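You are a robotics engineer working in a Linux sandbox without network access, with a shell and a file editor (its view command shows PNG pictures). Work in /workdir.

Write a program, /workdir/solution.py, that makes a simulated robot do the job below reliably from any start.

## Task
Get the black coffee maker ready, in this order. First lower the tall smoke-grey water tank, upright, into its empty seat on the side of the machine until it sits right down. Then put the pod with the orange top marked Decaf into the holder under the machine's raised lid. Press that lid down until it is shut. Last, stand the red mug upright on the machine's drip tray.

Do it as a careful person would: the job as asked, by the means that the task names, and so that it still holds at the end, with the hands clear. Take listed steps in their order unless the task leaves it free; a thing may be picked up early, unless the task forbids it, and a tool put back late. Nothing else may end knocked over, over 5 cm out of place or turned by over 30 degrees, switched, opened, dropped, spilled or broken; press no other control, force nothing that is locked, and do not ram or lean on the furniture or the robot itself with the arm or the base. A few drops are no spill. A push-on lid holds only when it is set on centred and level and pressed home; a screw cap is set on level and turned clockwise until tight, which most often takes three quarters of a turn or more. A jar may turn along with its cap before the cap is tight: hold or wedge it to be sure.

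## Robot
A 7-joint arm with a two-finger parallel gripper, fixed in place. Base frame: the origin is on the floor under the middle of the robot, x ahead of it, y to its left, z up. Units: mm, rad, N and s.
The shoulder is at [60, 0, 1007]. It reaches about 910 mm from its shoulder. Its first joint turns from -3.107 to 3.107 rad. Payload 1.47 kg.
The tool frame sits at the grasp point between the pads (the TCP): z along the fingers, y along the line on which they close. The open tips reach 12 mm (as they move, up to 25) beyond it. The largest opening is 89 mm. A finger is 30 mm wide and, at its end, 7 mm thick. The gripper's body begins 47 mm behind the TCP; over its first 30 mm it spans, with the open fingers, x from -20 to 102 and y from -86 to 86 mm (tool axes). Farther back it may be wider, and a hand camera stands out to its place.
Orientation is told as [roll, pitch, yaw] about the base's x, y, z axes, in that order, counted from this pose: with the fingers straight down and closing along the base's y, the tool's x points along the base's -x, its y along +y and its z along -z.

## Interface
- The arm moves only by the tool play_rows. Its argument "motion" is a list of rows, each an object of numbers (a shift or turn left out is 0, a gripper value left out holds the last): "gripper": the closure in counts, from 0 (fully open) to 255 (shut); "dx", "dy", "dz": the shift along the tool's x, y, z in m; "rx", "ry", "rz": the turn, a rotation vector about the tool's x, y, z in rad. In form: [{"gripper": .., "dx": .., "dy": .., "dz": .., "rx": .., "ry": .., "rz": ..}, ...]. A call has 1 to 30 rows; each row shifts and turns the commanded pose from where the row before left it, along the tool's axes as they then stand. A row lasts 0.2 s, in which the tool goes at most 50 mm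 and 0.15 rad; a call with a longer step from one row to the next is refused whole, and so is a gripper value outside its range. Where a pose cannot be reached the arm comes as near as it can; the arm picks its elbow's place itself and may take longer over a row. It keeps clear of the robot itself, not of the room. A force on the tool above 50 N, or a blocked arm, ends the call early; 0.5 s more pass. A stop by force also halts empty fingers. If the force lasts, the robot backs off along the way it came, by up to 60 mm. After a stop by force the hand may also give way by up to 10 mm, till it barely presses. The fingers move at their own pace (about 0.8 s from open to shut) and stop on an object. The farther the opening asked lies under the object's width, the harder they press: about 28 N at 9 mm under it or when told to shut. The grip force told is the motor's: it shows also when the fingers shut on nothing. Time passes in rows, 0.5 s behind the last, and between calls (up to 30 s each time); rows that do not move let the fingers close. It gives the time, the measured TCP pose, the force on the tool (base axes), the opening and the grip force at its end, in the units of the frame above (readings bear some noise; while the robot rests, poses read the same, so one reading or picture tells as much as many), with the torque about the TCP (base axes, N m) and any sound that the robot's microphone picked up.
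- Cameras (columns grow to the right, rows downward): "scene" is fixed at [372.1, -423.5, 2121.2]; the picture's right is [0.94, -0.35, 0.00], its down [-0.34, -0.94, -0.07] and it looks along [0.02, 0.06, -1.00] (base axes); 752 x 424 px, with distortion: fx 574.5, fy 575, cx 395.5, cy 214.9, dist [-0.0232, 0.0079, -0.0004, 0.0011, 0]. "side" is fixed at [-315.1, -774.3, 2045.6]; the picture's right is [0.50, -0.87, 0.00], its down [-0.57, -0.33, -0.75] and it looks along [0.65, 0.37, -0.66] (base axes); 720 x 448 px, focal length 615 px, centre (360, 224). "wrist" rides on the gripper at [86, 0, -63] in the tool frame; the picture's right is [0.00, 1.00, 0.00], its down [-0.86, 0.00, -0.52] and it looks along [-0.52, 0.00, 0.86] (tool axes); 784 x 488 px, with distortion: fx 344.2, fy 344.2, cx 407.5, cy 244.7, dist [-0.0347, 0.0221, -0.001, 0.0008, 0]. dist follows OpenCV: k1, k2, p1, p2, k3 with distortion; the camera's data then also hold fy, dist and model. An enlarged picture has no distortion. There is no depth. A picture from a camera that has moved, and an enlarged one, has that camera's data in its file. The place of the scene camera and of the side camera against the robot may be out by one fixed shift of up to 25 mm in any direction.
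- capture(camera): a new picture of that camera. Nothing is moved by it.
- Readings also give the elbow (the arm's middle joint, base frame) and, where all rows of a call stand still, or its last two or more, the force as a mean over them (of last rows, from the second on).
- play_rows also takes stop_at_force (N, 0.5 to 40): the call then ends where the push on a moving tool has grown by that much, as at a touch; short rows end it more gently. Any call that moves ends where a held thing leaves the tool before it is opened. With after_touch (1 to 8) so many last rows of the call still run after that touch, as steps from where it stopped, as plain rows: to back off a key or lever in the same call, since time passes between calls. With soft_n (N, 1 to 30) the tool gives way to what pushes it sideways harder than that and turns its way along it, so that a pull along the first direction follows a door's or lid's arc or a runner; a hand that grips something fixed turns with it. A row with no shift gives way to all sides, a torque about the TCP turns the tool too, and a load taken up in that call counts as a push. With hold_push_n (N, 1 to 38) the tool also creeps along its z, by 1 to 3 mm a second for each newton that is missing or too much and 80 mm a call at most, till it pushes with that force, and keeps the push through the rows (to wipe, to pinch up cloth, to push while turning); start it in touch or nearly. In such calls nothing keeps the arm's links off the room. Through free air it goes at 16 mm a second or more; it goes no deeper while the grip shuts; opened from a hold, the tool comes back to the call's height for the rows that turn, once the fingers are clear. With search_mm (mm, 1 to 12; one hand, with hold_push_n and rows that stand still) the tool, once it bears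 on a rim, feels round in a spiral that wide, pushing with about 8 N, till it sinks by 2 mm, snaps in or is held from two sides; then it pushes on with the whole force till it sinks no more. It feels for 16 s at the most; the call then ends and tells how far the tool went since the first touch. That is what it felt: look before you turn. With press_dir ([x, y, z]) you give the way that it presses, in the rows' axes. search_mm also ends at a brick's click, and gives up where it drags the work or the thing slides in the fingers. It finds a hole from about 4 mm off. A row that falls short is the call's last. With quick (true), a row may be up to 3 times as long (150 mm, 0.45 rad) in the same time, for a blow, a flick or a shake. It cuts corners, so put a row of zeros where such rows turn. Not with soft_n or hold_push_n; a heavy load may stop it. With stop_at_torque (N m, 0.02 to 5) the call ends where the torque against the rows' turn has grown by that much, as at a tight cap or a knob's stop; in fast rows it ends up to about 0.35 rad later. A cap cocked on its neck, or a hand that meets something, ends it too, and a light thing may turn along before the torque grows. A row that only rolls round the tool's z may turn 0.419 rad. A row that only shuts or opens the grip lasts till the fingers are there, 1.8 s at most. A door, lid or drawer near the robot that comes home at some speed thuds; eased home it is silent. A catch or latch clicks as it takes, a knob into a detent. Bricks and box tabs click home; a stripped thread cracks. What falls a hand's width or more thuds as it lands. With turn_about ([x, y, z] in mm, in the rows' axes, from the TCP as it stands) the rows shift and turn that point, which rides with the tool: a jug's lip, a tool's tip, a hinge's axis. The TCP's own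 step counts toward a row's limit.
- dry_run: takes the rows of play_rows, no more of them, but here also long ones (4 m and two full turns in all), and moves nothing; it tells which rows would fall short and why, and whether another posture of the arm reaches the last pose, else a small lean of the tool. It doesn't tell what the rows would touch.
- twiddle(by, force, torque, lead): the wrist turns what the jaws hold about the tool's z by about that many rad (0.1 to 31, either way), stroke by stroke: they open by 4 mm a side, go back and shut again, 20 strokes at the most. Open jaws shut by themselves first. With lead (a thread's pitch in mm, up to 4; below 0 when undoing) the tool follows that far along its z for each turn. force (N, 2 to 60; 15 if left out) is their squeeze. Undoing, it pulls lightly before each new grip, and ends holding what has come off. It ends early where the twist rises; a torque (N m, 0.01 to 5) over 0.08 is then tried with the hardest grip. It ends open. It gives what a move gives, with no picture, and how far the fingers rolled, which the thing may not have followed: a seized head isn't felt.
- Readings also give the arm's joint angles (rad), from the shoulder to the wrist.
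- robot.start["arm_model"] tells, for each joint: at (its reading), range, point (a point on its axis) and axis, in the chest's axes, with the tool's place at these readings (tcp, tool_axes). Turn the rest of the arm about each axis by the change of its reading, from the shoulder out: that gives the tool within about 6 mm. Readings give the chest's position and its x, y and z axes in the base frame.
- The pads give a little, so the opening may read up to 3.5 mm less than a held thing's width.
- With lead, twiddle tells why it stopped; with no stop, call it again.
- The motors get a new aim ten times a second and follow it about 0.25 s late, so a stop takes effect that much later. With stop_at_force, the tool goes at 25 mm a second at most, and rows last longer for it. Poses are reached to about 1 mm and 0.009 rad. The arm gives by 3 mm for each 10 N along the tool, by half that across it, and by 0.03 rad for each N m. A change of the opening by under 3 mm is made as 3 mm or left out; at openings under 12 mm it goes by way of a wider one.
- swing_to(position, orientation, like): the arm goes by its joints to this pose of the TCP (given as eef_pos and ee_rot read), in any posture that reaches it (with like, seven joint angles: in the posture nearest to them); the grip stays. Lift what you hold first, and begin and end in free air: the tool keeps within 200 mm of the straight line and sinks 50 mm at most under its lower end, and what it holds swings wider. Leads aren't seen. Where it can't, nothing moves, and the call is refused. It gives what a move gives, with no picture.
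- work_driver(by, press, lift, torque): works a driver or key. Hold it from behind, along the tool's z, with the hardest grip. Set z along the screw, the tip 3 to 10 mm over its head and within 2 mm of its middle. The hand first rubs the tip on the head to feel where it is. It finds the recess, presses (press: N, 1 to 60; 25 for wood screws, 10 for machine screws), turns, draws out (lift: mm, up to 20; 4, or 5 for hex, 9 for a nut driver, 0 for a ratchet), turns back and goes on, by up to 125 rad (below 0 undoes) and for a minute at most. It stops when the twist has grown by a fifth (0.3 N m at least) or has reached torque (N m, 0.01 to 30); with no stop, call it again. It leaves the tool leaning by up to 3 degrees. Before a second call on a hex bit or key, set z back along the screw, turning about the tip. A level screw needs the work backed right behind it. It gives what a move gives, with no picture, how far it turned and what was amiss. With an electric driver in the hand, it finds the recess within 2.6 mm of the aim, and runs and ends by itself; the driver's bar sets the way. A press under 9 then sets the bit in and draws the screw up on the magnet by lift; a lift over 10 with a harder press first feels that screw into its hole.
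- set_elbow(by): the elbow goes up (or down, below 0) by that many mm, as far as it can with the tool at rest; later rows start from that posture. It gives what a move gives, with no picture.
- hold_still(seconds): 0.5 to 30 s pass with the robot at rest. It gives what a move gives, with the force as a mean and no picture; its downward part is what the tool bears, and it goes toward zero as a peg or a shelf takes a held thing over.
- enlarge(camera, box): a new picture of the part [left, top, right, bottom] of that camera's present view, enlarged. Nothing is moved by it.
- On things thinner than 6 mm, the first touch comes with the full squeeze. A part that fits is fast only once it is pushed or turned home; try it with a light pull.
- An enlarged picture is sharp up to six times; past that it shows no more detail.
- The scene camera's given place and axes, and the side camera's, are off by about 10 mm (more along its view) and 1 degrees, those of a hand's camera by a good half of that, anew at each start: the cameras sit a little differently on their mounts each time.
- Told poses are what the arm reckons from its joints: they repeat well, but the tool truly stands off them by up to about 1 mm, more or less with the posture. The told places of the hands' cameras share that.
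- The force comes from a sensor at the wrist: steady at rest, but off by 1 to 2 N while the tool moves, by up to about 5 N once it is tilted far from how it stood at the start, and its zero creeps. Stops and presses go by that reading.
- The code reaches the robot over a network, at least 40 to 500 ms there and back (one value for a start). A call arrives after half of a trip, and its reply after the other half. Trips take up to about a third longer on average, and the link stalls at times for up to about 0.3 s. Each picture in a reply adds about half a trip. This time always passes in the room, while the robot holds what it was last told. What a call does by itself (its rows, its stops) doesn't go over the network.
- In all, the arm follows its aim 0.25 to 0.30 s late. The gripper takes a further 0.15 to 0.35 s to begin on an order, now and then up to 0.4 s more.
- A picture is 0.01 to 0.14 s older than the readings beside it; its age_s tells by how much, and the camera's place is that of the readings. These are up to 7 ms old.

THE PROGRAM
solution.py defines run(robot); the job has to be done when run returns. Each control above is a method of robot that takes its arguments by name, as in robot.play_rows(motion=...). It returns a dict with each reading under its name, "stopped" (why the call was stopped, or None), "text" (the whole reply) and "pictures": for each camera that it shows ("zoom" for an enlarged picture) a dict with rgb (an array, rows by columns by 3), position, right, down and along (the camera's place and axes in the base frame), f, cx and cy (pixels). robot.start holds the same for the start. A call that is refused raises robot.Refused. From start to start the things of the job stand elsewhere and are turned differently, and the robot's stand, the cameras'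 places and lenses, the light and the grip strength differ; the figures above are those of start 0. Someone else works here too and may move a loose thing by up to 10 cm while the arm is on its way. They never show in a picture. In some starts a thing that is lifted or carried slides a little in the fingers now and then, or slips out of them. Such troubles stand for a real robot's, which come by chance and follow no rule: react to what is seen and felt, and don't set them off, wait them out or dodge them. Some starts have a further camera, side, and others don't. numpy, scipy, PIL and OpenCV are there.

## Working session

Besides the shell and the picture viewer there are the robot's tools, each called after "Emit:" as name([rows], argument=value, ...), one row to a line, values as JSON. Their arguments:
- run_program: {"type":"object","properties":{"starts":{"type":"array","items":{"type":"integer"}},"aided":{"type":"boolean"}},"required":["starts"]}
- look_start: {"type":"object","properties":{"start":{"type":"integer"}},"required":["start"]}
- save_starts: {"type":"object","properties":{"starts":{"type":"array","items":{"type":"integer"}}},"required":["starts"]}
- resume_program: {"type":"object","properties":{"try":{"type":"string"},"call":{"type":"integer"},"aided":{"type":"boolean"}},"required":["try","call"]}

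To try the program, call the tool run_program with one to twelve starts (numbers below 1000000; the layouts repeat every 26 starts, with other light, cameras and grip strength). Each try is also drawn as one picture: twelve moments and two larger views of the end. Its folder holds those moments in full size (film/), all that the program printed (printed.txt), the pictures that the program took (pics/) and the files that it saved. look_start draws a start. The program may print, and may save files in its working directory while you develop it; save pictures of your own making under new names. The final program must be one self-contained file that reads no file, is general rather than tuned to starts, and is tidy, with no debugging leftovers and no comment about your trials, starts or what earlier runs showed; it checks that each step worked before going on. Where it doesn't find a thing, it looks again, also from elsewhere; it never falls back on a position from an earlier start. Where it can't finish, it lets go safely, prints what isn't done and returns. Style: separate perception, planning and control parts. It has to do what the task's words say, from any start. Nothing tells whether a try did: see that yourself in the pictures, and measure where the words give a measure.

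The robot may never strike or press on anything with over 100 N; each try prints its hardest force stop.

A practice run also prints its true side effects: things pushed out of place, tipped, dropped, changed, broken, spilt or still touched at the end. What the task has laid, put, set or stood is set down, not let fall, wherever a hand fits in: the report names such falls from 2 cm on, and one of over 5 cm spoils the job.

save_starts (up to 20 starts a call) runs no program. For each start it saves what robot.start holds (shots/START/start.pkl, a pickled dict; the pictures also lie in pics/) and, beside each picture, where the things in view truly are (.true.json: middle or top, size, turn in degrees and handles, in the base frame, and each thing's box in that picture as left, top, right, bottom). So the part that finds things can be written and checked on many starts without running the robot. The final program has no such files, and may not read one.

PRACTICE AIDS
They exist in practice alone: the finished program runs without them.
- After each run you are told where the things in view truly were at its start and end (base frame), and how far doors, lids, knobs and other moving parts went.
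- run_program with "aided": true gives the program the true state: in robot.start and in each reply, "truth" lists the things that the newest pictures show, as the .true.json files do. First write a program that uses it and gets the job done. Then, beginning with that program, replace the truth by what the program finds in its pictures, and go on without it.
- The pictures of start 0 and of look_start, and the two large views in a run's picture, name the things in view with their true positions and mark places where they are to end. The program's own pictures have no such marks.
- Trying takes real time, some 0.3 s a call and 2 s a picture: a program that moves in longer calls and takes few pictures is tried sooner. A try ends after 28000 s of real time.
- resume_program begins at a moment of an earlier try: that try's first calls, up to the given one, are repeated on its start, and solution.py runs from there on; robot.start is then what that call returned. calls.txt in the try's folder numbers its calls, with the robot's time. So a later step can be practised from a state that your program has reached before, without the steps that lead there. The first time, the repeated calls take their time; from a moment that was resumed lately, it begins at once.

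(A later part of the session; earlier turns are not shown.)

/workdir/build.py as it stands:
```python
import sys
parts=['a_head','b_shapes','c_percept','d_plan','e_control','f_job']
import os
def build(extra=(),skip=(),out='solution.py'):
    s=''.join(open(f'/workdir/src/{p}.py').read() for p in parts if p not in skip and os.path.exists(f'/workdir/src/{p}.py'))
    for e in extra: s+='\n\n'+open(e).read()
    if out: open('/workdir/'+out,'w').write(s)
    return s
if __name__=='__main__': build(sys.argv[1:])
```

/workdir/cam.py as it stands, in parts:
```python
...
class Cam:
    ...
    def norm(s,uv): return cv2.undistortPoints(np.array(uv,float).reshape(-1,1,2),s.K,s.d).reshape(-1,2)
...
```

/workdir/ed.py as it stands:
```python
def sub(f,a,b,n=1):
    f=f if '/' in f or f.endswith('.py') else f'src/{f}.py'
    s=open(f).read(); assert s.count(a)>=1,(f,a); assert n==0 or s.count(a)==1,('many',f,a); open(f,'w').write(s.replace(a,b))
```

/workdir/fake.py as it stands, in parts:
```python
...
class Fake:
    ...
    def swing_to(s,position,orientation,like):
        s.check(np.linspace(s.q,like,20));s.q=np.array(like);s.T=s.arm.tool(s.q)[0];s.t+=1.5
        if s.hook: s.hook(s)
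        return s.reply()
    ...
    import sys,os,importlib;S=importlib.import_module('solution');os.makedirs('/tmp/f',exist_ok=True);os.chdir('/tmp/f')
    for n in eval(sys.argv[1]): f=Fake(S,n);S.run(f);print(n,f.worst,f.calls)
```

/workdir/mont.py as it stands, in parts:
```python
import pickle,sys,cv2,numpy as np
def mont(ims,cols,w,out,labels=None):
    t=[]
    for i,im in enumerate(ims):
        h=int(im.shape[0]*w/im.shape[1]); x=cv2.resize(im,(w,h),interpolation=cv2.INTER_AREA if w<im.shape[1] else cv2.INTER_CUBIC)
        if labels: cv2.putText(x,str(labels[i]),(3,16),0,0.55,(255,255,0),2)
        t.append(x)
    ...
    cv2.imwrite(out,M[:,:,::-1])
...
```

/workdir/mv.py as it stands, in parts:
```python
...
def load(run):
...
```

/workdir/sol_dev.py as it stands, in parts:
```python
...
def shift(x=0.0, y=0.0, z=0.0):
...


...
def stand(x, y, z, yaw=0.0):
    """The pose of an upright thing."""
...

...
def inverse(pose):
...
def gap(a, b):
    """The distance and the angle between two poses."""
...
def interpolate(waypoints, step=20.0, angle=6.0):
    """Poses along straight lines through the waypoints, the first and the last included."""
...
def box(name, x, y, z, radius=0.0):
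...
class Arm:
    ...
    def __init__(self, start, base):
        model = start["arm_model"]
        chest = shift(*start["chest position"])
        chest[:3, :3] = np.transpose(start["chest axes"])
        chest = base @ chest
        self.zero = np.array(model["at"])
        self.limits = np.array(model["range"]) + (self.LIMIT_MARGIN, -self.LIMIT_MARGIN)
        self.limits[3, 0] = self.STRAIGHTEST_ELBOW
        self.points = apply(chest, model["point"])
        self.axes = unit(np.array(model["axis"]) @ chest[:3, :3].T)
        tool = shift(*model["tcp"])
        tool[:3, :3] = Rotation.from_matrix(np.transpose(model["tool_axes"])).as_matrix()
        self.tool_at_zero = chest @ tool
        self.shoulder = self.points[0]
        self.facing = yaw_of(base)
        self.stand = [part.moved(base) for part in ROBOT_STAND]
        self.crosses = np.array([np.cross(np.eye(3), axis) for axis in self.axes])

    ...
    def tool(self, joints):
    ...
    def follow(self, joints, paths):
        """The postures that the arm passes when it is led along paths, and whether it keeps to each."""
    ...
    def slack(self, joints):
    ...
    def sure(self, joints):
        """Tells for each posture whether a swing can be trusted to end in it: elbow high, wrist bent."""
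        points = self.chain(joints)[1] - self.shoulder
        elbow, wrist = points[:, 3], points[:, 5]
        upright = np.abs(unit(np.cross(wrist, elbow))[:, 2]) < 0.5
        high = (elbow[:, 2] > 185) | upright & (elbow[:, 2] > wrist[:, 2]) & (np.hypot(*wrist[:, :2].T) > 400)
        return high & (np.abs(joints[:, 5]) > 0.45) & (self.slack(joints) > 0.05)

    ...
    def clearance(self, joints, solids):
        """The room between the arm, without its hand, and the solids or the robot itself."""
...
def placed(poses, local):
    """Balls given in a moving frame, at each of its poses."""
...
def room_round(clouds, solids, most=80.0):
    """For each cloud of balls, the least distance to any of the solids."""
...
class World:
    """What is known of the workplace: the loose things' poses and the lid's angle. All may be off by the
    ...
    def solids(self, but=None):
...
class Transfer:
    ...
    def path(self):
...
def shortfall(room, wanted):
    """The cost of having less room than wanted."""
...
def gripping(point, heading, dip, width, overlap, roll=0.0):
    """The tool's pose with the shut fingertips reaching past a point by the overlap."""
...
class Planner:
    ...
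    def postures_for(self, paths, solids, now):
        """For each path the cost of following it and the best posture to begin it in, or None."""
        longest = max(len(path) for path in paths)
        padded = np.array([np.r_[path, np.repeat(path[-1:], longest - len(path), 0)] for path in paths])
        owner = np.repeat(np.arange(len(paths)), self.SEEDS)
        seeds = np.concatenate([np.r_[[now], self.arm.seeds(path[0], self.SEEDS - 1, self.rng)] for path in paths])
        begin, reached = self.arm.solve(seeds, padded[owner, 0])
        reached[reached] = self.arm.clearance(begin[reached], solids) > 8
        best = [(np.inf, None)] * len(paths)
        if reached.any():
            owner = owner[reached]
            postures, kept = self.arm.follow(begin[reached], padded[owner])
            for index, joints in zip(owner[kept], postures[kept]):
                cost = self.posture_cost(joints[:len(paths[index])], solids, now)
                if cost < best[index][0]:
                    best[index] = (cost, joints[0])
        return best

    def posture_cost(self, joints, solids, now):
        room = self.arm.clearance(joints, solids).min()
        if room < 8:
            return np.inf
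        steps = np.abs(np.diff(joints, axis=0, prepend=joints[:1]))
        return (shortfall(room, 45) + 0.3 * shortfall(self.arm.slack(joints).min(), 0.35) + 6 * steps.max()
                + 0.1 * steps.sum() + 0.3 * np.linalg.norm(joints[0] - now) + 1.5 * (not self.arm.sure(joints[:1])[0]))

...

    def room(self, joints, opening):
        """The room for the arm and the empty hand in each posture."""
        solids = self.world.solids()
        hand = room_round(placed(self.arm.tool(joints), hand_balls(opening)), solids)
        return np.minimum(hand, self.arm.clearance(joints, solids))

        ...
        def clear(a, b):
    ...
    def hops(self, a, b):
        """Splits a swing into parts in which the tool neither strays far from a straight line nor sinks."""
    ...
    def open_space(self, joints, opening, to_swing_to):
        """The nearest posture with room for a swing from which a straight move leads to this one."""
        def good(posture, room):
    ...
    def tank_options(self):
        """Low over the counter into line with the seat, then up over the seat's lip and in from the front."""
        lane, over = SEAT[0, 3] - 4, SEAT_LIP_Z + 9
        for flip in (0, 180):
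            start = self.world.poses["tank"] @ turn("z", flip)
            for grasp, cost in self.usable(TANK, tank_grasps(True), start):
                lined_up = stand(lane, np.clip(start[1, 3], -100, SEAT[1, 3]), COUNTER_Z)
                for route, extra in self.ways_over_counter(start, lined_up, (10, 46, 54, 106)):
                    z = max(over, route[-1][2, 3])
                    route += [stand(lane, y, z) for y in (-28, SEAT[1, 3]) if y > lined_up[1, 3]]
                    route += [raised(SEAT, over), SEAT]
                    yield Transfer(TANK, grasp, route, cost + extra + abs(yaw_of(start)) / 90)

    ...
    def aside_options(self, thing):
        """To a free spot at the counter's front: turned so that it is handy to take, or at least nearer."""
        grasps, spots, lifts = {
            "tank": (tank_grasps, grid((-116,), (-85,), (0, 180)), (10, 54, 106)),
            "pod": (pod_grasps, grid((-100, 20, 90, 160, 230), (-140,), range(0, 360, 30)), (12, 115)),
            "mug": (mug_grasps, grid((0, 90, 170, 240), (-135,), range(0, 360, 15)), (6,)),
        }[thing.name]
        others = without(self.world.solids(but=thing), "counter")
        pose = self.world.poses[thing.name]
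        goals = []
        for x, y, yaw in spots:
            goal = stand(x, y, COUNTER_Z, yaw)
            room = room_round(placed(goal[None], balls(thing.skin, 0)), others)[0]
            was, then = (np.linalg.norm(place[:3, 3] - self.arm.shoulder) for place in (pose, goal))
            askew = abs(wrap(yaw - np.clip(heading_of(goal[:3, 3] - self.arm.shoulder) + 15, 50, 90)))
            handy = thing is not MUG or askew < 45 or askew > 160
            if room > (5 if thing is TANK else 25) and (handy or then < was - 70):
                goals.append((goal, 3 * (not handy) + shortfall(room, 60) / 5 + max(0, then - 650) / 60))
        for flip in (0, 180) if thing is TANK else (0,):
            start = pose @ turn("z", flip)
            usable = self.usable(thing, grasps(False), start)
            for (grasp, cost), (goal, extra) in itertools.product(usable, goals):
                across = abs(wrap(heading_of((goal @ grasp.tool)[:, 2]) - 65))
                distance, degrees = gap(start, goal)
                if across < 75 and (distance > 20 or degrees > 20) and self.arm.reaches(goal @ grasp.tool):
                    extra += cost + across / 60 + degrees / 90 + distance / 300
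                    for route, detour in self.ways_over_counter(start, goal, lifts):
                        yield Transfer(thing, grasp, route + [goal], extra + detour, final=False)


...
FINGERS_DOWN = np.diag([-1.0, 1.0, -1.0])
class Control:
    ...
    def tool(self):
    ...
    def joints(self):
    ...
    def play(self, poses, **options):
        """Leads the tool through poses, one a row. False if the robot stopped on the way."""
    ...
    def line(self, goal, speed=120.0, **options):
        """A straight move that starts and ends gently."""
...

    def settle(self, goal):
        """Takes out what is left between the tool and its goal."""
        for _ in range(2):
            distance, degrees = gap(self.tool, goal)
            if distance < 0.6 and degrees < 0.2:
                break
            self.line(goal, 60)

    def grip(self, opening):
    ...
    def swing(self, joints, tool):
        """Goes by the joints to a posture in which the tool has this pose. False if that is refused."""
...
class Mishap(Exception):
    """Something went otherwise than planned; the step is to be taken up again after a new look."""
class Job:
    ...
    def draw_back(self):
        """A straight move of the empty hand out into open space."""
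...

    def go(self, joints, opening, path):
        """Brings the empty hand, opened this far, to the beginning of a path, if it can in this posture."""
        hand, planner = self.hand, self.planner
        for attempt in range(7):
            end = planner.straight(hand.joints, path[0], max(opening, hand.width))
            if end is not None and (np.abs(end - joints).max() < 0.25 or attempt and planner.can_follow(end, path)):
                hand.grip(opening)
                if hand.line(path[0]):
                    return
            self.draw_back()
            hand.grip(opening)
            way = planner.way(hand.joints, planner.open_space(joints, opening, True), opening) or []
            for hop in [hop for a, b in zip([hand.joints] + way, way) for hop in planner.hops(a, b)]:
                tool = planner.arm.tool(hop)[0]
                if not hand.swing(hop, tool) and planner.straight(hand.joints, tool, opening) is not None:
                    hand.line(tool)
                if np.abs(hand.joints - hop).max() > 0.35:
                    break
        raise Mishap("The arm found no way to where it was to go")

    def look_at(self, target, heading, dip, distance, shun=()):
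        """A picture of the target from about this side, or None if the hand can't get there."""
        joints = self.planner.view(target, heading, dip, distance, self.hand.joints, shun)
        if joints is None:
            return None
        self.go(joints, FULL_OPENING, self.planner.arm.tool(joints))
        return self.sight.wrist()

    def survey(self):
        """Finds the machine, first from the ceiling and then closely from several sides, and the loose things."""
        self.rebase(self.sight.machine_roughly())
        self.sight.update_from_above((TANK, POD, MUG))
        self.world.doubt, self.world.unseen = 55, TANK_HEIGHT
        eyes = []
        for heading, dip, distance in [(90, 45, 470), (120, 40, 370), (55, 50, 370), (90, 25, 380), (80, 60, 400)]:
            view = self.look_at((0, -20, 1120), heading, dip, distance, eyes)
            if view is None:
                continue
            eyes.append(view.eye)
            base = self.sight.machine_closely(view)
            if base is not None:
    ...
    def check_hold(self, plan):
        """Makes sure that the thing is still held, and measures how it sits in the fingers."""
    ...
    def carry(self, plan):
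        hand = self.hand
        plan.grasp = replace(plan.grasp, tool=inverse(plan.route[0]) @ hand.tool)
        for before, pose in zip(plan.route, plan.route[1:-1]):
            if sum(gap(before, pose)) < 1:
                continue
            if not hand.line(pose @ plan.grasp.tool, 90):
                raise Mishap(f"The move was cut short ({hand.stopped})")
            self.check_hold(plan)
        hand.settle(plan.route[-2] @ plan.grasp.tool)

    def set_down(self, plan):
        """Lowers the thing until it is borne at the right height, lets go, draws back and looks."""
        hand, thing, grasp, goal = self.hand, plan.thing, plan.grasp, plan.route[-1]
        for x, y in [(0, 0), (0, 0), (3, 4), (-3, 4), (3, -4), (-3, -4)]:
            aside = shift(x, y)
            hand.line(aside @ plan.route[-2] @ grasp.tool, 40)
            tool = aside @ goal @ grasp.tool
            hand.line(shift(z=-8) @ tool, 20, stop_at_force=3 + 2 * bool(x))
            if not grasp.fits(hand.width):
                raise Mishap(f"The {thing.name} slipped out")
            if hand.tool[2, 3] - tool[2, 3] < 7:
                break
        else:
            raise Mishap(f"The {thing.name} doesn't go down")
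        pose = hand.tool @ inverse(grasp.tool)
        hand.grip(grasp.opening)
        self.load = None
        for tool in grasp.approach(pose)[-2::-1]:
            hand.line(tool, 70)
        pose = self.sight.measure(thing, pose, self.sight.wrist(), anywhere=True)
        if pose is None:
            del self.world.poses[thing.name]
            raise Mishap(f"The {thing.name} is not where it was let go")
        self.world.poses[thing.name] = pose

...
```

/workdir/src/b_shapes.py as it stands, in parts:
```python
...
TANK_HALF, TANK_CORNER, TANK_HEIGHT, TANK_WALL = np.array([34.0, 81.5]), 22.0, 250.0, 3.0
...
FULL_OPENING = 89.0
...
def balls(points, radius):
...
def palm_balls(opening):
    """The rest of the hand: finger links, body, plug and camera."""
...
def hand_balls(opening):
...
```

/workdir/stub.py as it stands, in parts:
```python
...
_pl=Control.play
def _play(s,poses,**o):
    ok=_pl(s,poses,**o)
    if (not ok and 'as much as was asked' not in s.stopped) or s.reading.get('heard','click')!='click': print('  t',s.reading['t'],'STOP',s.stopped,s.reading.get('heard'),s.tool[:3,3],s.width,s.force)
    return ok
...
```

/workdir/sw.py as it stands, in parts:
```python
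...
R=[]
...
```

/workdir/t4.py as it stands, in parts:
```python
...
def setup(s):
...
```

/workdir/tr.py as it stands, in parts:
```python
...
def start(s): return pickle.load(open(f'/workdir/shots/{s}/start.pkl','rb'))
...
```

```bash
cd /workdir && cat > /tmp/a.py <<'E'
import sys;sys.path.insert(0,'/workdir')
from sw import *
np.set_printoptions(precision=1)
f=lambda r:print('B' if r['bad'] else '.', 'R' if r['ref'] else ' ',*[f"{k}{r[k]:5.0f}" for k in 'low elbow emove esink ez wrist wmove wsink tmove'.split()],f"q6 {r['q6']:.1f} q4 {r['q4']:.1f} q2 {r['q2']:.1f}")
for r in sorted(R,key=lambda r:-r['esink']):
    if r['bad'] or r['esink']>70 or (r['elbow']<-100 and r['emove']>170): f(r)
E
OMP_NUM_THREADS=1 python3 /tmp/a.py
```

```text
.   low  959 elbow   31 emove  411 esink  277 ez  990 wrist    9 wmove  679 wsink  507 tmove  412 q6 1.9 q4 0.8 q2 1.6
B R low 1355 elbow -291 emove  330 esink  227 ez 1063 wrist  -42 wmove  457 wsink  132 tmove  436 q6 1.0 q4 2.0 q2 1.5
.   low  978 elbow  103 emove  244 esink  190 ez 1081 wrist  121 wmove  178 wsink   70 tmove  263 q6 0.6 q4 1.0 q2 1.3
B   low 1036 elbow   -4 emove  196 esink  171 ez 1033 wrist  -44 wmove  517 wsink  415 tmove  358 q6 2.3 q4 1.1 q2 1.4
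B   low 1097 elbow   -2 emove  226 esink  160 ez 1095 wrist  -40 wmove  280 wsink  197 tmove  191 q6 0.0 q4 2.7 q2 1.3
B R low 1269 elbow -191 emove  188 esink  159 ez 1078 wrist  100 wmove  370 wsink  128 tmove  244 q6 1.8 q4 1.5 q2 1.5
.   low 1056 elbow   92 emove  277 esink  154 ez 1148 wrist  127 wmove  382 wsink  186 tmove  356 q6 1.0 q4 1.1 q2 1.0
B   low 1228 elbow  -77 emove  296 esink  152 ez 1151 wrist  172 wmove  402 wsink    0 tmove  425 q6 1.4 q4 1.9 q2 1.2
B   low 1203 elbow  -73 emove  188 esink  136 ez 1130 wrist  128 wmove  516 wsink  146 tmove  339 q6 2.2 q4 1.4 q2 1.2
.   low 1319 elbow -134 emove  261 esink  118 ez 1186 wrist  161 wmove  405 wsink    0 tmove  498 q6 2.2 q4 1.5 q2 1.1
B R low 1228 elbow  -48 emove  210 esink  117 ez 1179 wrist   62 wmove  155 wsink    0 tmove  208 q6 0.1 q4 0.6 q2 0.8
B R low 1548 elbow -406 emove  177 esink  116 ez 1142 wrist -119 wmove  368 wsink  158 tmove  394 q6 1.2 q4 1.1 q2 1.3
B   low 1497 elbow -305 emove  265 esink  112 ez 1192 wrist  -24 wmove  368 wsink    0 tmove  429 q6 1.2 q4 1.6 q2 1.1
.   low  991 elbow  202 emove  229 esink  110 ez 1193 wrist  238 wmove  599 wsink  401 tmove  690 q6 2.0 q4 1.6 q2 0.9
B   low 1119 elbow   41 emove  144 esink  102 ez 1160 wrist  192 wmove  295 wsink    0 tmove  412 q6 1.1 q4 2.0 q2 1.2
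B   low 1305 elbow -165 emove  135 esink  100 ez 1140 wrist   21 wmove  148 wsink   13 tmove  213 q6 0.8 q4 2.5 q2 1.3
B   low 1385 elbow -188 emove  199 esink   98 ez 1197 wrist  116 wmove  208 wsink    0 tmove  278 q6 1.7 q4 1.6 q2 1.0
.   low 1191 elbow    9 emove  230 esink   98 ez 1200 wrist   36 wmove  703 wsink  335 tmove  573 q6 2.3 q4 1.7 q2 0.9
B   low 1323 elbow -171 emove  162 esink   97 ez 1152 wrist   66 wmove   27 wsink    0 tmove  176 q6 1.3 q4 1.9 q2 1.2
.   low  969 elbow  180 emove  174 esink   92 ez 1149 wrist   84 wmove  304 wsink  257 tmove  419 q6 0.2 q4 2.8 q2 1.1
B   low 1316 elbow -104 emove  221 esink   92 ez 1213 wrist  134 wmove  392 wsink    0 tmove  234 q6 1.4 q4 1.1 q2 0.9
.   low 1125 elbow   -1 emove  113 esink   88 ez 1124 wrist  126 wmove  328 wsink  271 tmove  411 q6 1.9 q4 1.2 q2 1.2
.   low 1339 elbow -148 emove  155 esink   87 ez 1191 wrist   68 wmove  214 wsink  168 tmove  152 q6 1.2 q4 1.3 q2 1.0
.   low  965 elbow  240 emove  192 esink   87 ez 1205 wrist  205 wmove  143 wsink    3 tmove  193 q6 1.0 q4 1.9 q2 0.9
B R low 1523 elbow -324 emove  186 esink   87 ez 1199 wrist  -65 wmove  266 wsink  105 tmove  151 q6 1.7 q4 1.0 q2 1.0
B R low 1532 elbow -319 emove  186 esink   85 ez 1212 wrist  -48 wmove  311 wsink  134 tmove   79 q6 1.3 q4 0.7 q2 0.9
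B R low 1046 elbow  101 emove  134 esink   85 ez 1147 wrist  109 wmove  123 wsink    0 tmove  194 q6 0.2 q4 0.9 q2 1.0
.   low 1035 elbow  183 emove  189 esink   84 ez 1218 wrist  211 wmove  363 wsink  270 tmove  373 q6 1.9 q4 1.1 q2 0.6
B R low 1385 elbow -166 emove  199 esink   81 ez 1218 wrist  -52 wmove  213 wsink  175 tmove  200 q6 0.9 q4 1.4 q2 0.8
B   low 1281 elbow -154 emove  149 esink   77 ez 1127 wrist   34 wmove  176 wsink  126 tmove  354 q6 0.9 q4 2.2 q2 1.3
.   low 1340 elbow -115 emove  220 esink   77 ez 1225 wrist  144 wmove  180 wsink  131 tmove  359 q6 1.7 q4 1.6 q2 0.9
.   low 1270 elbow  -66 emove  209 esink   76 ez 1204 wrist  137 wmove  539 wsink  162 tmove  777 q6 1.8 q4 1.6 q2 0.9
.   low 1186 elbow   -5 emove  151 esink   72 ez 1181 wrist   54 wmove  248 wsink  136 tmove  315 q6 0.5 q4 1.0 q2 0.8
.   low 1496 elbow -280 emove  132 esink   71 ez 1216 wrist  -44 wmove  236 wsink   83 tmove  255 q6 0.7 q4 1.7 q2 0.9
B   low 1362 elbow -129 emove  190 esink   66 ez 1234 wrist   95 wmove  359 wsink  125 tmove  264 q6 1.6 q4 0.8 q2 0.7
B   low 1368 elbow -154 emove  118 esink   65 ez 1214 wrist   21 wmove  146 wsink    0 tmove  178 q6 1.0 q4 2.0 q2 1.0
B R low 1401 elbow -164 emove  199 esink   62 ez 1237 wrist  -33 wmove  146 wsink  139 tmove  449 q6 1.6 q4 1.9 q2 0.8
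B R low 1519 elbow -281 emove  150 esink   60 ez 1238 wrist    6 wmove  233 wsink   93 tmove  117 q6 1.5 q4 0.8 q2 0.8
B R low 1487 elbow -260 emove   95 esink   51 ez 1227 wrist  -51 wmove  155 wsink   80 tmove  140 q6 1.3 q4 0.6 q2 0.6
B   low 1334 elbow -220 emove   49 esink   32 ez 1113 wrist  -10 wmove  183 wsink   61 tmove  106 q6 2.0 q4 1.4 q2 1.3
B R low 1350 elbow  -88 emove  239 esink   31 ez 1262 wrist  -35 wmove  475 wsink  202 tmove  473 q6 0.1 q4 1.4 q2 0.4
B   low 1368 elbow  -80 emove   33 esink    5 ez 1288 wrist   54 wmove  208 wsink  162 tmove  146 q6 1.3 q4 1.9 q2 0.5
.   low 1494 elbow -267 emove  180 esink    3 ez 1226 wrist  -13 wmove  264 wsink   15 tmove  249 q6 1.3 q4 1.6 q2 0.9
B R low 1501 elbow -203 emove   84 esink    2 ez 1298 wrist  -48 wmove  164 wsink  138 tmove   76 q6 0.3 q4 1.5 q2 0.3
.   low 1410 elbow -122 emove  184 esink    2 ez 1289 wrist   30 wmove  363 wsink  109 tmove  402 q6 0.7 q4 1.2 q2 0.2
B   low 1460 elbow -160 emove   13 esink    1 ez 1300 wrist -136 wmove  375 wsink   80 tmove  600 q6 0.4 q4 2.0 q2 0.3
B   low 1150 elbow  154 emove   26 esink    1 ez 1304 wrist  -46 wmove  195 wsink  156 tmove  260 q6 0.7 q4 2.6 q2 0.2
.   low 1381 elbow -177 emove  213 esink    0 ez 1302 wrist  -10 wmove  397 wsink    0 tmove  358 q6 1.9 q4 1.2 q2 0.2
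B R low 1349 elbow  -67 emove   89 esink    0 ez 1289 wrist   84 wmove  165 wsink   80 tmove  202 q6 1.5 q4 1.4 q2 0.3
B   low 1369 elbow  -90 emove   97 esink    0 ez 1298 wrist   32 wmove  193 wsink   69 tmove  181 q6 0.0 q4 1.5 q2 0.2
B   low 1513 elbow -212 emove   22 esink    0 ez 1304 wrist   -8 wmove  137 wsink   60 tmove  321 q6 0.7 q4 1.3 q2 0.2
B R low 1439 elbow -161 emove  110 esink    0 ez 1298 wrist  -10 wmove  223 wsink  102 tmove  207 q6 0.4 q4 1.5 q2 0.2
```

```bash
cd /workdir && cat > /tmp/a.py <<'E'
import sys;sys.path.insert(0,'/workdir')
from sw import *
np.set_printoptions(precision=1)
arms={s:setup(s)[1].arm for s in (4,17)}
a=np.array(setup(30)[0]['joint angles']);b=np.array([1.68, -0.52, -1.53, 1.29, 0.7, 1.66, -1.32]);arm=arms[4];A=arm.tool(a)[0]
for up,f,bad in [(0,1,0),(10,1,1),(20,1,1),(20,.7,0),(40,.7,1),(80,.7,1),(80,.4,0)]:
    h=arm.follow(a[None],interpolate([A,shift(z=up+.01)@A])[None])[0][0,-1];g=h+f*(b-h);R.append(dict(s=4,a=h,b=g,g=g,bad=bool(bad),low=arm.tool([h,g])[:,2,3].min(),x=1))
for r in R:
    arm=arms[r['s']];Q=np.linspace(r['a'],r['b'],15);T,(u,fo,fl)=arm.balls(Q);h=placed(T,hand_balls(89))
    lo=lambda B:(B[:,:,2]-B[:,:,3]).min(1)
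    r['m']=dict(elbow=lo(fo[:,:2]),fore=lo(fo[:,2:5]),wrist=lo(fo[:,5:]),fl=lo(fl),hand=lo(h),arm=lo(np.concatenate([fo,fl],1)),all=lo(np.concatenate([fo,fl,h],1)))
bad=np.array([r['bad'] for r in R])
def ev(keys,a,b,end=False): return np.array([any(r['m'][k].min()<min(r['m'][k][0]-a,r['low']-b) for k in keys) for r in R])
for keys in (['elbow'],['arm'],['all'],['elbow','fore','wrist','fl'],['elbow','wrist'],['elbow','fore','wrist','fl','hand']):
    res=[]
    for a_ in range(0,110,10):
        for b_ in range(-60,160,20):
            p=ev(keys,a_,b_);res.append(((p!=bad).sum(),(bad&~p).sum(),a_,b_))
    print(keys,sorted(res)[:3],'safe',sorted((e,m,a_,b_) for e,m,a_,b_ in res if m<=4)[:1])
p=ev(['elbow','fore','wrist','fl'],50,50)
for r,x in zip(R,p):
    if x!=r['bad'] or 'x' in r: print('B' if r['bad'] else '.',int(r['low']),{k:(int(v[0]-v.min()),int(r['low']-v.min())) for k,v in r['m'].items() if k not in('arm','all')},np.abs(r['g']-r['b']).max().round(2) if r['g'] is not None else 'R')
E
OMP_NUM_THREADS=1 python3 /tmp/a.py
```

```text
['elbow'] [(np.int64(25), np.int64(19), 80, 100), (np.int64(26), np.int64(18), 70, 100), (np.int64(26), np.int64(21), 80, 120)] safe []
['arm'] [(np.int64(25), np.int64(19), 80, 100), (np.int64(26), np.int64(18), 70, 100), (np.int64(26), np.int64(21), 80, 120)] safe [(np.int64(169), np.int64(4), 0, -20)]
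['all'] [(np.int64(27), np.int64(18), 70, 100), (np.int64(27), np.int64(20), 80, 100), (np.int64(27), np.int64(21), 70, 140)] safe []
['elbow', 'fore', 'wrist', 'fl'] [(np.int64(23), np.int64(15), 70, 100), (np.int64(23), np.int64(17), 90, 100), (np.int64(24), np.int64(17), 80, 100)] safe [(np.int64(88), np.int64(3), 20, 20)]
['elbow', 'wrist'] [(np.int64(24), np.int64(16), 70, 100), (np.int64(24), np.int64(17), 80, 100), (np.int64(24), np.int64(18), 90, 100)] safe [(np.int64(87), np.int64(3), 20, 20)]
['elbow', 'fore', 'wrist', 'fl', 'hand'] [(np.int64(25), np.int64(17), 90, 100), (np.int64(25), np.int64(19), 70, 140), (np.int64(25), np.int64(21), 90, 120)] safe [(np.int64(181), np.int64(4), 10, 40)]
. 959 {'elbow': (309, 73), 'fore': (379, 31), 'wrist': (493, 56), 'fl': (442, 43), 'hand': (331, 73)} 0.05
. 1124 {'elbow': (108, 101), 'fore': (111, 15), 'wrist': (224, -34), 'fl': (333, -54), 'hand': (346, 24)} 0.01
B 1367 {'elbow': (7, 146), 'fore': (23, 49), 'wrist': (121, 28), 'fl': (112, 15), 'hand': (89, 44)} 0.4
. 1256 {'elbow': (2, 17), 'fore': (79, 9), 'wrist': (154, 80), 'fl': (152, 38), 'hand': (182, 65)} 0.17
. 1207 {'elbow': (64, 115), 'fore': (62, 2), 'wrist': (6, -110), 'fl': (45, -117), 'hand': (96, 30)} 0.27
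. 1443 {'elbow': (27, 252), 'fore': (36, 162), 'wrist': (68, 136), 'fl': (86, 80), 'hand': (113, 70)} 0.02
. 1185 {'elbow': (95, 89), 'fore': (95, 0), 'wrist': (121, -1), 'fl': (145, -33), 'hand': (232, 44)} 0.04
. 1351 {'elbow': (0, 150), 'fore': (16, 67), 'wrist': (73, 68), 'fl': (102, 26), 'hand': (157, 70)} 0.05
. 1478 {'elbow': (39, 279), 'fore': (43, 182), 'wrist': (68, 149), 'fl': (85, 90), 'hand': (100, 87)} 0.01
. 1425 {'elbow': (0, 184), 'fore': (11, 99), 'wrist': (51, 97), 'fl': (92, 78), 'hand': (122, 86)} 0.15
B 1045 {'elbow': (94, -13), 'fore': (21, -100), 'wrist': (0, -48), 'fl': (0, -46), 'hand': (0, 52)} R
. 1353 {'elbow': (55, 203), 'fore': (53, 102), 'wrist': (53, 81), 'fl': (53, 28), 'hand': (36, 76)} 0.02
. 1413 {'elbow': (0, 240), 'fore': (0, 132), 'wrist': (23, 107), 'fl': (51, 64), 'hand': (9, 69)} 0.01
. 1534 {'elbow': (57, 358), 'fore': (45, 249), 'wrist': (19, 175), 'fl': (8, 105), 'hand': (0, 68)} 0.02
. 1350 {'elbow': (63, 171), 'fore': (59, 61), 'wrist': (81, -21), 'fl': (68, -67), 'hand': (42, 27)} 0.05
. 1365 {'elbow': (27, 161), 'fore': (44, 76), 'wrist': (90, 62), 'fl': (115, 24), 'hand': (174, 45)} 0.02
. 1330 {'elbow': (24, 129), 'fore': (40, 52), 'wrist': (86, 78), 'fl': (100, 39), 'hand': (134, 49)} 0.06
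. 1337 {'elbow': (77, 177), 'fore': (102, 101), 'wrist': (173, 112), 'fl': (200, 75), 'hand': (239, 103)} 0.05
. 1319 {'elbow': (126, 205), 'fore': (117, 95), 'wrist': (20, -70), 'fl': (38, -114), 'hand': (123, 31)} 0.01
. 1472 {'elbow': (0, 288), 'fore': (0, 180), 'wrist': (52, 65), 'fl': (84, -22), 'hand': (66, 44)} 0.07
. 1339 {'elbow': (93, 194), 'fore': (85, 77), 'wrist': (109, -33), 'fl': (154, -85), 'hand': (166, 27)} 0.03
B 1349 {'elbow': (0, 139), 'fore': (5, 31), 'wrist': (61, 2), 'fl': (39, -44), 'hand': (0, 44)} R
. 1339 {'elbow': (101, 240), 'fore': (109, 132), 'wrist': (154, 32), 'fl': (153, -46), 'hand': (135, 52)} 0.01
B 1368 {'elbow': (0, 167), 'fore': (0, 56), 'wrist': (38, 24), 'fl': (37, -25), 'hand': (0, 49)} 0.4
. 1364 {'elbow': (49, 185), 'fore': (55, 89), 'wrist': (89, 85), 'fl': (122, 55), 'hand': (144, 61)} 0.01
B 1513 {'elbow': (0, 276), 'fore': (3, 168), 'wrist': (46, 105), 'fl': (59, 25), 'hand': (1, 24)} 0.49
. 1470 {'elbow': (24, 272), 'fore': (24, 173), 'wrist': (41, 157), 'fl': (62, 118), 'hand': (94, 103)} 0.03
. 1220 {'elbow': (67, 74), 'fore': (56, -26), 'wrist': (38, -67), 'fl': (0, -93), 'hand': (0, 29)} 0.02
. 1054 {'elbow': (0, -180), 'fore': (90, -95), 'wrist': (141, 31), 'fl': (148, 85), 'hand': (83, 121)} 0.03
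. 1545 {'elbow': (35, 338), 'fore': (31, 225), 'wrist': (57, 121), 'fl': (51, 16), 'hand': (8, 49)} 0.11
. 1217 {'elbow': (87, 90), 'fore': (87, -18), 'wrist': (141, -90), 'fl': (222, -99), 'hand': (280, 33)} 0.15
. 1213 {'elbow': (65, 124), 'fore': (70, 20), 'wrist': (34, -72), 'fl': (5, -99), 'hand': (1, 30)} 0.03
. 1191 {'elbow': (124, 85), 'fore': (156, 3), 'wrist': (302, 29), 'fl': (321, 25), 'hand': (252, 98)} 0.09
B 1118 {'elbow': (116, 39), 'fore': (78, -76), 'wrist': (0, -136), 'fl': (0, -86), 'hand': (0, 43)} 0.43
. 1368 {'elbow': (0, 235), 'fore': (0, 118), 'wrist': (62, 54), 'fl': (126, 6), 'hand': (188, 54)} 0.07
. 1270 {'elbow': (91, 155), 'fore': (96, 44), 'wrist': (148, -34), 'fl': (214, -69), 'hand': (244, 47)} 0.0
. 1320 {'elbow': (60, 159), 'fore': (56, 42), 'wrist': (31, -76), 'fl': (0, -113), 'hand': (0, 28)} 0.05
. 1342 {'elbow': (56, 257), 'fore': (50, 143), 'wrist': (87, 46), 'fl': (99, -34), 'hand': (67, 36)} 0.23
. 1293 {'elbow': (38, 172), 'fore': (58, 88), 'wrist': (98, 78), 'fl': (115, 31), 'hand': (96, 65)} 0.01
. 1286 {'elbow': (0, 111), 'fore': (6, 23), 'wrist': (74, 67), 'fl': (67, 25), 'hand': (142, 44)} 0.08
. 1284 {'elbow': (54, 142), 'fore': (24, 26), 'wrist': (0, 9), 'fl': (0, -28), 'hand': (0, 54)} 0.03
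. 1496 {'elbow': (86, 361), 'fore': (81, 245), 'wrist': (75, 141), 'fl': (77, 49), 'hand': (55, 58)} 0.05
. 1520 {'elbow': (24, 303), 'fore': (26, 197), 'wrist': (52, 132), 'fl': (66, 53), 'hand': (66, 55)} 0.01
. 1095 {'elbow': (45, -66), 'fore': (166, -38), 'wrist': (267, 60), 'fl': (264, 19), 'hand': (321, 42)} 0.08
. 1211 {'elbow': (74, 138), 'fore': (91, 38), 'wrist': (140, -15), 'fl': (129, -37), 'hand': (70, 35)} 0.23
. 1229 {'elbow': (14, 49), 'fore': (18, -57), 'wrist': (70, -96), 'fl': (0, -128), 'hand': (5, 17)} 0.0
B 1239 {'elbow': (18, 59), 'fore': (22, -47), 'wrist': (78, -86), 'fl': (2, -126), 'hand': (6, 18)} 0.0
B 1249 {'elbow': (21, 69), 'fore': (26, -37), 'wrist': (86, -76), 'fl': (12, -116), 'hand': (8, 20)} 0.0
. 1249 {'elbow': (16, 64), 'fore': (19, -45), 'wrist': (62, -100), 'fl': (7, -121), 'hand': (8, 20)} 0.0
B 1269 {'elbow': (21, 82), 'fore': (23, -28), 'wrist': (70, -87), 'fl': (18, -110), 'hand': (11, 24)} 0.0
B 1309 {'elbow': (28, 116), 'fore': (30, 3), 'wrist': (85, -62), 'fl': (39, -89), 'hand': (20, 32)} 0.0
. 1309 {'elbow': (15, 103), 'fore': (15, -11), 'wrist': (43, -105), 'fl': (18, -110), 'hand': (20, 32)} 0.0
```

```bash
cd /workdir
cat > /tmp/a.py <<'E'
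import sys;sys.path.insert(0,'/workdir')
from t4 import *
import mv
np.set_printoptions(precision=1)
for s in range(0,40,3):
    st=start(s);p=st['pictures']['wrist'];T=shift(*st['eef_pos']);T[:3,:3]=Rotation.from_euler('xyz',st['ee_rot']).as_matrix()@FINGERS_DOWN
    C=np.eye(4);C[:3,:3]=np.transpose([p['right'],p['down'],p['along']]);C[:3,3]=p['position'];C=inverse(T)@C
    print(s,C[:3,3],(C[:3,2]*100),p['rgb'].shape[:2],round(p['f']),round(p['cx']),round(p['cy']),p.get('dist',[0])[0],'| scene',st['pictures']['scene']['rgb'].shape[:2],st['pictures']['scene'].get('dist',[0])[0],list(st['pictures']),st['chest position'][2])
for run in sorted(glob.glob('runs/02[12]*')):
    M=mv.load(run[5:]);out=[];last=None
    for m in M:
        if m['tag']=='check_place': last=m
        if m['tag']=='in_hand' and m['w']<5:
            rel=lambda m:(inverse(m['T']['tank'])@m['true']@m['tool'])[:3,3]
            out.append(str((rel(last)-rel(m)).round(1)))
    print(run[5:],*out[:7])
E
OMP_NUM_THREADS=1 python3 /tmp/a.py
```

```text
0 [ 85.3   0.6 -63.4] [-51.7   0.1  85.6] (488, 784) 344 408 245 -0.0347 | scene (424, 752) -0.0232 ['scene', 'wrist', 'side'] 1007.0
3 [ 86.5  -1.4 -63.9] [-51.6   0.1  85.7] (488, 784) 344 408 245 -0.0347 | scene (424, 752) -0.0232 ['scene', 'wrist', 'side'] 1007.2
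6 [ 85.2  -1.  -64. ] [-51.7   0.2  85.6] (488, 784) 344 408 245 -0.0347 | scene (424, 752) -0.0232 ['scene', 'wrist', 'side'] 1006.9
9 [ 87.2   0.1 -63.4] [-51.6  -0.   85.6] (488, 784) 344 408 245 -0.0347 | scene (424, 752) -0.0232 ['scene', 'wrist', 'side'] 1007.0
12 [ 85.9   1.  -63.4] [-51.6  -0.1  85.7] (488, 784) 344 408 245 -0.0347 | scene (424, 752) -0.0232 ['scene', 'wrist', 'side'] 1007.3
15 [ 84.6  -0.6 -63.9] [-51.8  -0.   85.5] (488, 784) 344 408 245 -0.0347 | scene (424, 752) -0.0232 ['scene', 'wrist', 'side'] 1006.9
18 [ 87.5   0.5 -63.5] [-51.8   0.   85.5] (488, 784) 344 408 245 -0.0347 | scene (424, 752) -0.0232 ['scene', 'wrist', 'side'] 1007.0
21 [ 87.4   0.3 -63.9] [-51.7  -0.1  85.6] (488, 784) 344 408 245 -0.0347 | scene (424, 752) -0.0232 ['scene', 'wrist', 'side'] 1007.2
24 [ 86.    0.4 -63.6] [-51.7   0.1  85.6] (488, 784) 344 408 245 -0.0347 | scene (424, 752) -0.0232 ['scene', 'wrist', 'side'] 1006.9
27 [ 85.8   1.2 -63.9] [-51.8  -0.1  85.6] (488, 784) 344 408 245 -0.0347 | scene (424, 752) -0.0232 ['scene', 'wrist', 'side'] 1006.9
30 [ 87.5  -0.5 -63.4] [-51.7  -0.1  85.6] (488, 784) 344 408 245 -0.0347 | scene (424, 752) -0.0232 ['scene', 'wrist', 'side'] 1007.0
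33 [ 85.4  -0.2 -63.5] [-51.7   0.   85.6] (488, 784) 344 408 245 -0.0347 | scene (424, 752) -0.0232 ['scene', 'wrist', 'side'] 1007.0
36 [ 85.3   0.4 -63.7] [-51.7   0.   85.6] (488, 784) 344 408 245 -0.0347 | scene (424, 752) -0.0232 ['scene', 'wrist', 'side'] 1006.9
39 [ 86.8  -0.5 -63.5] [-51.7  -0.1  85.6] (488, 784) 344 408 245 -0.0347 | scene (424, 752) -0.0232 ['scene', 'wrist', 'side'] 1006.8
021_start30 [-1.5 -0.4  0.9] [ 1.1 -0.1  0.6] [0.7 0.4 0.5] [-1.5 -0.6 -0.8] [ 0.1  0.5 -0.3]
022_start26 [ 0.1 -0.8 -0.3] [-0.6  0.8  0.6] [ 0.1 -0.1  0.8] [-0.9  0.6 -0.8] [-0.1  0.4 -0.5]
022_start28 [-0.3 -0.6 -0.4] [1.8 0.3 1.4] [1.4 0.4 0.3] [ 1.6 -0.6 -5.2] [-0.2 -1.8 -5.2]
022_start32 [ 1.5 -0.9  0. ] [ 0.3 -0.1 -0.5] [ 1.1  0.7 -0.1] [ 1.2 -1.6 -0.4] [-2.5 -1.2  2.1] [0.3 1.1 0.3] [-2.3 -1.8  0.4]
022_start43
022_start44 [0.8 0.6 1. ] [-0.7 19.4 -0.4] [-0.  48.9  3.3]
022_start49 [-1.1 -0.1  0.5] [-0.1  1.1 -0.4] [1.2 0.9 0.6] [ 0.5 -0.2  0.1] [ 0.4 -0.4 -0.1]
```

```bash
cd /workdir && cat > /tmp/a.py <<'E'
import sys;sys.path.insert(0,'/workdir')
from t4 import *
w=World(lid=62.)
for dip in (30,35,40,45):
  point = (-TANK_HALF[0] + TANK_WALL / 2, 0, TANK_HEIGHT - 12);g=gripping(point,90,dip,3,12)
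  for z in (935,961,968,975,985):
    P=stand(-118,157,z);B=placed((P@g)[None],hand_balls(3));out=[(round(float(room_round(B,[s])[0])),s.name) for s in w.solids()]
    own=room_round(placed(g[None],palm_balls(3)[-60:]),[box('w',(-34,-31),(-81,81),(0,250)),box('w',(31,34),(-81,81),(0,250)),box('w',(-34,34),(-81.5,-78),(0,250))])
    print(dip,z,sorted(out)[:3],'own',own)
E
OMP_NUM_THREADS=1 python3 /tmp/a.py
```

```text
30 935 [(17, 'body'), (24, 'lid'), (26, 'lid')] own [2.]
30 961 [(23, 'body'), (28, 'lid'), (31, 'lid')] own [2.]
30 968 [(28, 'body'), (28, 'lid'), (31, 'lid')] own [2.]
30 975 [(28, 'lid'), (31, 'lid'), (33, 'body')] own [2.]
30 985 [(30, 'lid'), (31, 'lid'), (33, 'lid')] own [2.]
35 935 [(17, 'body'), (27, 'lid'), (30, 'lid')] own [2.04]
35 961 [(24, 'cabinet'), (26, 'body'), (30, 'lid')] own [2.04]
35 968 [(24, 'cabinet'), (31, 'body'), (31, 'lid')] own [2.04]
35 975 [(24, 'cabinet'), (32, 'lid'), (33, 'lid')] own [2.04]
35 985 [(24, 'cabinet'), (33, 'lid'), (35, 'lid')] own [2.04]
40 935 [(17, 'body'), (20, 'cabinet'), (30, 'lid')] own [2.61]
40 961 [(13, 'cabinet'), (29, 'body'), (33, 'lid')] own [2.61]
40 968 [(13, 'cabinet'), (34, 'body'), (34, 'lid')] own [2.61]
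40 975 [(13, 'cabinet'), (35, 'lid'), (39, 'lid')] own [2.61]
40 985 [(13, 'cabinet'), (35, 'lid'), (42, 'lid')] own [2.61]
45 935 [(8, 'cabinet'), (18, 'body'), (32, 'lid')] own [3.72]
45 961 [(3, 'cabinet'), (32, 'body'), (35, 'lid')] own [3.72]
45 968 [(3, 'cabinet'), (36, 'lid'), (37, 'body')] own [3.72]
45 975 [(3, 'cabinet'), (37, 'lid'), (43, 'body')] own [3.72]
45 985 [(3, 'cabinet'), (40, 'lid'), (50, 'cabinet')] own [3.72]
```

```bash
cd /workdir && python3 - <<'E'
from ed import sub
def between(f,a,b): 
    s=open(f'src/{f}.py').read();i=s.index(a);return s[i:s.index(b,i)]
sub('d_plan',between('d_plan','    def posture_cost(','    def room(self'),'''    def strain(self, postures, solids):
        """The cost of passing through these postures: for want of room, near joint limits, for fast joints."""
        room = self.arm.clearance(postures, solids).min()
        if room < 8:
            return np.inf
        steps = np.abs(np.diff(postures, axis=0, prepend=postures[:1]))
        return (shortfall(room, 45) + 0.3 * shortfall(self.arm.slack(postures).min(), 0.35)
                + 6 * steps.max() + 0.1 * steps.sum())

    def strain_along(self, joints, path):
        postures, kept = self.arm.follow(joints[None], path[None])
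        return self.strain(postures[0], self.world.solids()) if kept[0] else np.inf

    def glide(self, now, tools, opening):
        """The posture in which the arm ends when its empty hand is led through poses, or None if that isn't clear."""
        postures, kept = self.arm.follow(now[None], interpolate([self.arm.tool(now)[0], *tools])[None])
        rooms = self.room(postures[0], opening)
        wanted = min(25, rooms[0] - 5, max(rooms[-1] - 5, self.LEAST_ROOM))
        return postures[0, -1] if kept[0] and rooms.min() > wanted else None

    def trace(self, postures):
        """The tool's poses while the joints turn evenly from each posture to the next."""
        parts = [np.linspace(a, b, int(np.abs(b - a).max() / 0.02) + 2) for a, b in zip(postures, postures[1:])]
        tools = self.arm.tool(np.concatenate(parts))
        kept = [tools[0]]
        for tool, after in zip(tools, tools[1:]):
            distance, degrees = gap(kept[-1], after)
            if distance > 28 or degrees > 6:
                kept.append(tool)
        return kept[1:] + [tools[-1]]

''')
sub('d_plan','''                cost = self.posture_cost(joints[:len(paths[index])], solids, now)
''','''                cost = self.strain(joints[:len(paths[index])], solids) + 0.3 * np.linalg.norm(joints[0] - now)
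                cost += 1.5 * (not self.arm.sure(joints[:1])[0])
''')
sub('d_plan','''        return high & (np.abs(joints[:, 5]) > 0.45) & (self.slack(joints) > 0.05)''','''        fresh = np.all([np.abs(joints - missed).max(1) > 0.3 for missed in self.missed], axis=0)
        return high & fresh & (np.abs(joints[:, 5]) > 0.45) & (self.slack(joints) > 0.05)''')
sub('d_plan','''        self.crosses = np.array(''','''        self.missed = []
        self.crosses = np.array(''')
sub('d_plan','''elbow high, wrist bent."""''','''elbow high, wrist bent,
        and unlike those that swings have missed."""''')
sub('f_job',between('f_job','    def go(self','    def look_at'),'''    def go(self, joints, opening, path):
        """Brings the empty hand, opened this far, to the beginning of a path, in this posture or one as good."""
        hand, planner = self.hand, self.planner
        allowed = planner.strain_along(joints, path) + 1.5

        def arrives(now):
            end = planner.glide(now, path[:1], max(opening, hand.width))
            return end is not None and planner.strain_along(end, path) <= allowed

        for _ in range(7):
            if not arrives(hand.joints):
                self.draw_back()
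                hand.grip(opening)
                self.travel(planner.open_space(joints, opening, True), arrives)
                allowed += 2
            if arrives(hand.joints):
                hand.grip(opening)
                if hand.line(path[0]):
                    return
        raise Mishap("The arm found no way to where it was to go")

    def travel(self, joints, good):
        """Goes through open space to a posture: led by the tool where that ends in a good one, else in swings."""
        hand, planner = self.hand, self.planner
        way = planner.way(hand.joints, joints, hand.width)
        if way is None:
            return
        way = [hand.joints] + way
        tools = planner.trace(way)
        end = planner.glide(hand.joints, tools, hand.width)
        if end is not None and good(end):
            hand.play(tools)
            return
        for hop in [hop for a, b in zip(way, way[1:]) for hop in planner.hops(a, b)]:
            tool = planner.arm.tool(hop)[0]
            if not hand.swing(hop, tool) and planner.glide(hand.joints, [tool], hand.width) is not None:
                hand.line(tool)
            if np.abs(hand.joints - hop).max() > 0.35:
                planner.arm.missed.append(hop)
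                return

''')
sub('f_job','''        self.go(joints, FULL_OPENING, self.planner.arm.tool(joints))
''','''        try:
            self.go(joints, FULL_OPENING, self.planner.arm.tool(joints))
        except Mishap:
            return None
''')
sub('d_plan',"SEAT_LIP_Z + 9","SEAT_LIP_Z + 18")
sub('d_plan',"(10, 46, 54, 106)","(17, 55, 110)")
sub('d_plan',"(10, 54, 106)","(17, 55, 110)")
sub('f_job','''            self.check_hold(plan)
        hand.settle(plan.route[-2] @ plan.grasp.tool)
''','''            self.check_hold(plan)
            hand.settle(pose @ plan.grasp.tool, 2.0)
        hand.settle(plan.route[-2] @ plan.grasp.tool)
''')
sub('e_control','''    def settle(self, goal):''','''    def settle(self, goal, leeway=0.6):''')
sub('e_control','''if distance < 0.6 and degrees < 0.2:''','''if distance < leeway and degrees < leeway / 3:''')
sub('f_job',between('f_job','    def set_down(self','        pose = hand.tool @ inverse(grasp.tool)'),'''    def set_down(self, plan):
        """Lowers the thing until it is borne at the right height, lets go, draws back and looks."""
        hand, thing, goal = self.hand, plan.thing, plan.route[-1]
        for x, y in [(0, 0), (0, 0), (3, 4), (-3, 4), (3, -4), (-3, -4)]:
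            aside = shift(x, y)
            hand.line(aside @ plan.route[-2] @ plan.grasp.tool, 40)
            hand.line(shift(z=-8) @ aside @ goal @ plan.grasp.tool, 20, stop_at_force=3 + 2 * bool(x))
            self.check_hold(plan)
            if (hand.tool @ inverse(plan.grasp.tool))[2, 3] - goal[2, 3] < 5:
                break
        else:
            raise Mishap(f"The {thing.name} doesn't go down")
        grasp = plan.grasp
''')
sub('stub.py',"def _play(s,poses,**o):\n    ok=_pl(s,poses,**o)","def _play(s,poses,**o):\n    ok=_pl(s,poses,**o)")
E
python3 build.py dbg.py stub.py; export OMP_NUM_THREADS=1 OPENBLAS_NUM_THREADS=1; sed -i 's/print(n,f.worst,f.calls)/print(n,f.worst,f.calls,round(f.t),"swings",getattr(f,"swings",0))/; s/s.t+=1.5$/s.t+=1.5;s.swings=getattr(s,"swings",0)+1/' fake.py
cat > fall.sh <<'E'
export OMP_NUM_THREADS=1 OPENBLAS_NUM_THREADS=1
python3 fake.py "range(0,26,2)" > /tmp/fa.txt 2>&1 & python3 fake.py "range(1,26,2)" > /tmp/fb.txt 2>&1; wait
cat /tmp/fa.txt /tmp/fb.txt | grep -v "^press\|is ready" | sed 's/\[[^]]*915\. *\]//g' | awk '/^[0-9]/{print $0 " <- " a; a=""; next}{a=a $0 "|"}' | sort -n | sed "s/(5.9, 'palm t[0-9]* body[^)]*)//"
E
time bash fall.sh
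```

```text
0  131 195 swings 9 <- tank:wall c8 h90 d40 |pod:top c11 h81 d18 |mug:handle c5 h45 d30 |
1  116 168 swings 0 <- tank:wall c8 h90 d40 |pod:top c9 h104 d18 |mug:body c6 h75 d8 |
2  141 186 swings 0 <- tank:wall c9 h90 d40 |pod:top c8 h82 d18 |mug:*brim c8 h60 d12 |mug:handle c4 h45 d10 |
3  115 162 swings 0 <- tank:wall c9 h90 d40 |pod:top c8 h66 d18 |mug:body c6 h79 d8 |
4  144 196 swings 4 <- tank:wall c8 h90 d40 |pod:top c8 h79 d18 |mug:*bar c15 h3 d25 |mug:handle c4 h45 d20 |
5  139 194 swings 0 <- tank:wall c8 h90 d40 |pod:top c8 h79 d18 |mug:*body c4 h44 d14 |mug:body c5 h75 d8 |
6  145 207 swings 0 <- tank:*wall c8 h1 d55 |tank:wall c7 h90 d40 |pod:top c9 h48 d18 |mug:body c5 h67 d8 |
7  123 179 swings 3 <- tank:wall c8 h90 d40 |pod:top c8 h88 d18 |mug:body c5 h79 d8 |
8  129 184 swings 10 <- tank:wall c8 h90 d40 |pod:top c8 h87 d18 |mug:handle c4 h62 d30 |
9  126 177 swings 9 <- tank:wall c14 h90 d40 |pod:top c9 h109 d18 |mug:handle c5 h80 d30 |
10  116 167 swings 0 <- tank:wall c7 h90 d40 |pod:top c8 h83 d18 |mug:body c6 h46 d8 |
11  153 216 swings 7 <- tank:wall c8 h90 d40 |pod:top c8 h90 d18 |mug:*brim c6 h78 d45 |mug:handle c5 h60 d30 |
12  114 160 swings 0 <- tank:wall c8 h90 d40 |pod:top c9 h80 d18 |mug:body c9 h80 d8 |
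13  116 166 swings 2 <- tank:wall c8 h90 d40 |pod:top c9 h82 d18 |mug:body c6 h67 d8 |
14  117 169 swings 2 <- tank:wall c8 h90 d40 |pod:top c9 h95 d18 |mug:body c6 h105 d8 |
15  152 213 swings 5 <- tank:wall c8 h90 d40 |pod:top c9 h64 d18 |mug:*brim c8 h70 d25 |mug:handle c6 h45 d30 |
16  122 182 swings 3 <- tank:wall c8 h90 d40 |pod:top c8 h88 d18 |mug:handle c4 h85 d30 |
17 (5.8, 'palm t44 lid lid62 w36 [ -42. -102. 1201.]') 179 252 swings 8 <- tank:wall c14 h-8 d40 |pod:*top c5 h41 d65 |pod:top c8 h90 d15 |mug:*brim c5 h29 d45 |mug:handle c5 h45 d10 |
18  156 225 swings 8 <- tank:*wall c14 h-6 d40 |tank:wall c7 h90 d40 |pod:top c9 h76 d18 |mug:body c6 h82 d8 |
19  140 196 swings 0 <- tank:wall c8 h90 d40 |pod:top c8 h70 d18 |mug:*brim c10 h29 d12 |mug:handle c4 h45 d30 |
20  122 174 swings 4 <- tank:wall c8 h90 d40 |pod:top c8 h89 d18 |mug:handle c5 h58 d30 |
21  113 164 swings 0 <- tank:wall c8 h90 d40 |pod:top c9 h83 d18 |mug:body c7 h100 d8 |
22  116 164 swings 3 <- tank:wall c7 h90 d40 |pod:top c8 h77 d18 |mug:body c5 h69 d8 |
23  168 226 swings 2 <- tank:wall c9 h90 d40 |pod:top c13 h39 d15 |mug:*brim c11 h43 d12 |mug:*brim c6 h90 d45 |mug:handle c4 h60 d30 |
24  129 188 swings 8 <- tank:wall c8 h90 d40 |pod:top c8 h83 d18 |mug:body c6 h75 d8 |
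25  153 210 swings 9 <- tank:wall c8 h90 d40 |pod:top c9 h91 d15 |mug:*brim c6 h66 d45 |mug:handle c5 h75 d30 |
real	2m17.951s
user	4m13.624s
sys	0m0.705s
```

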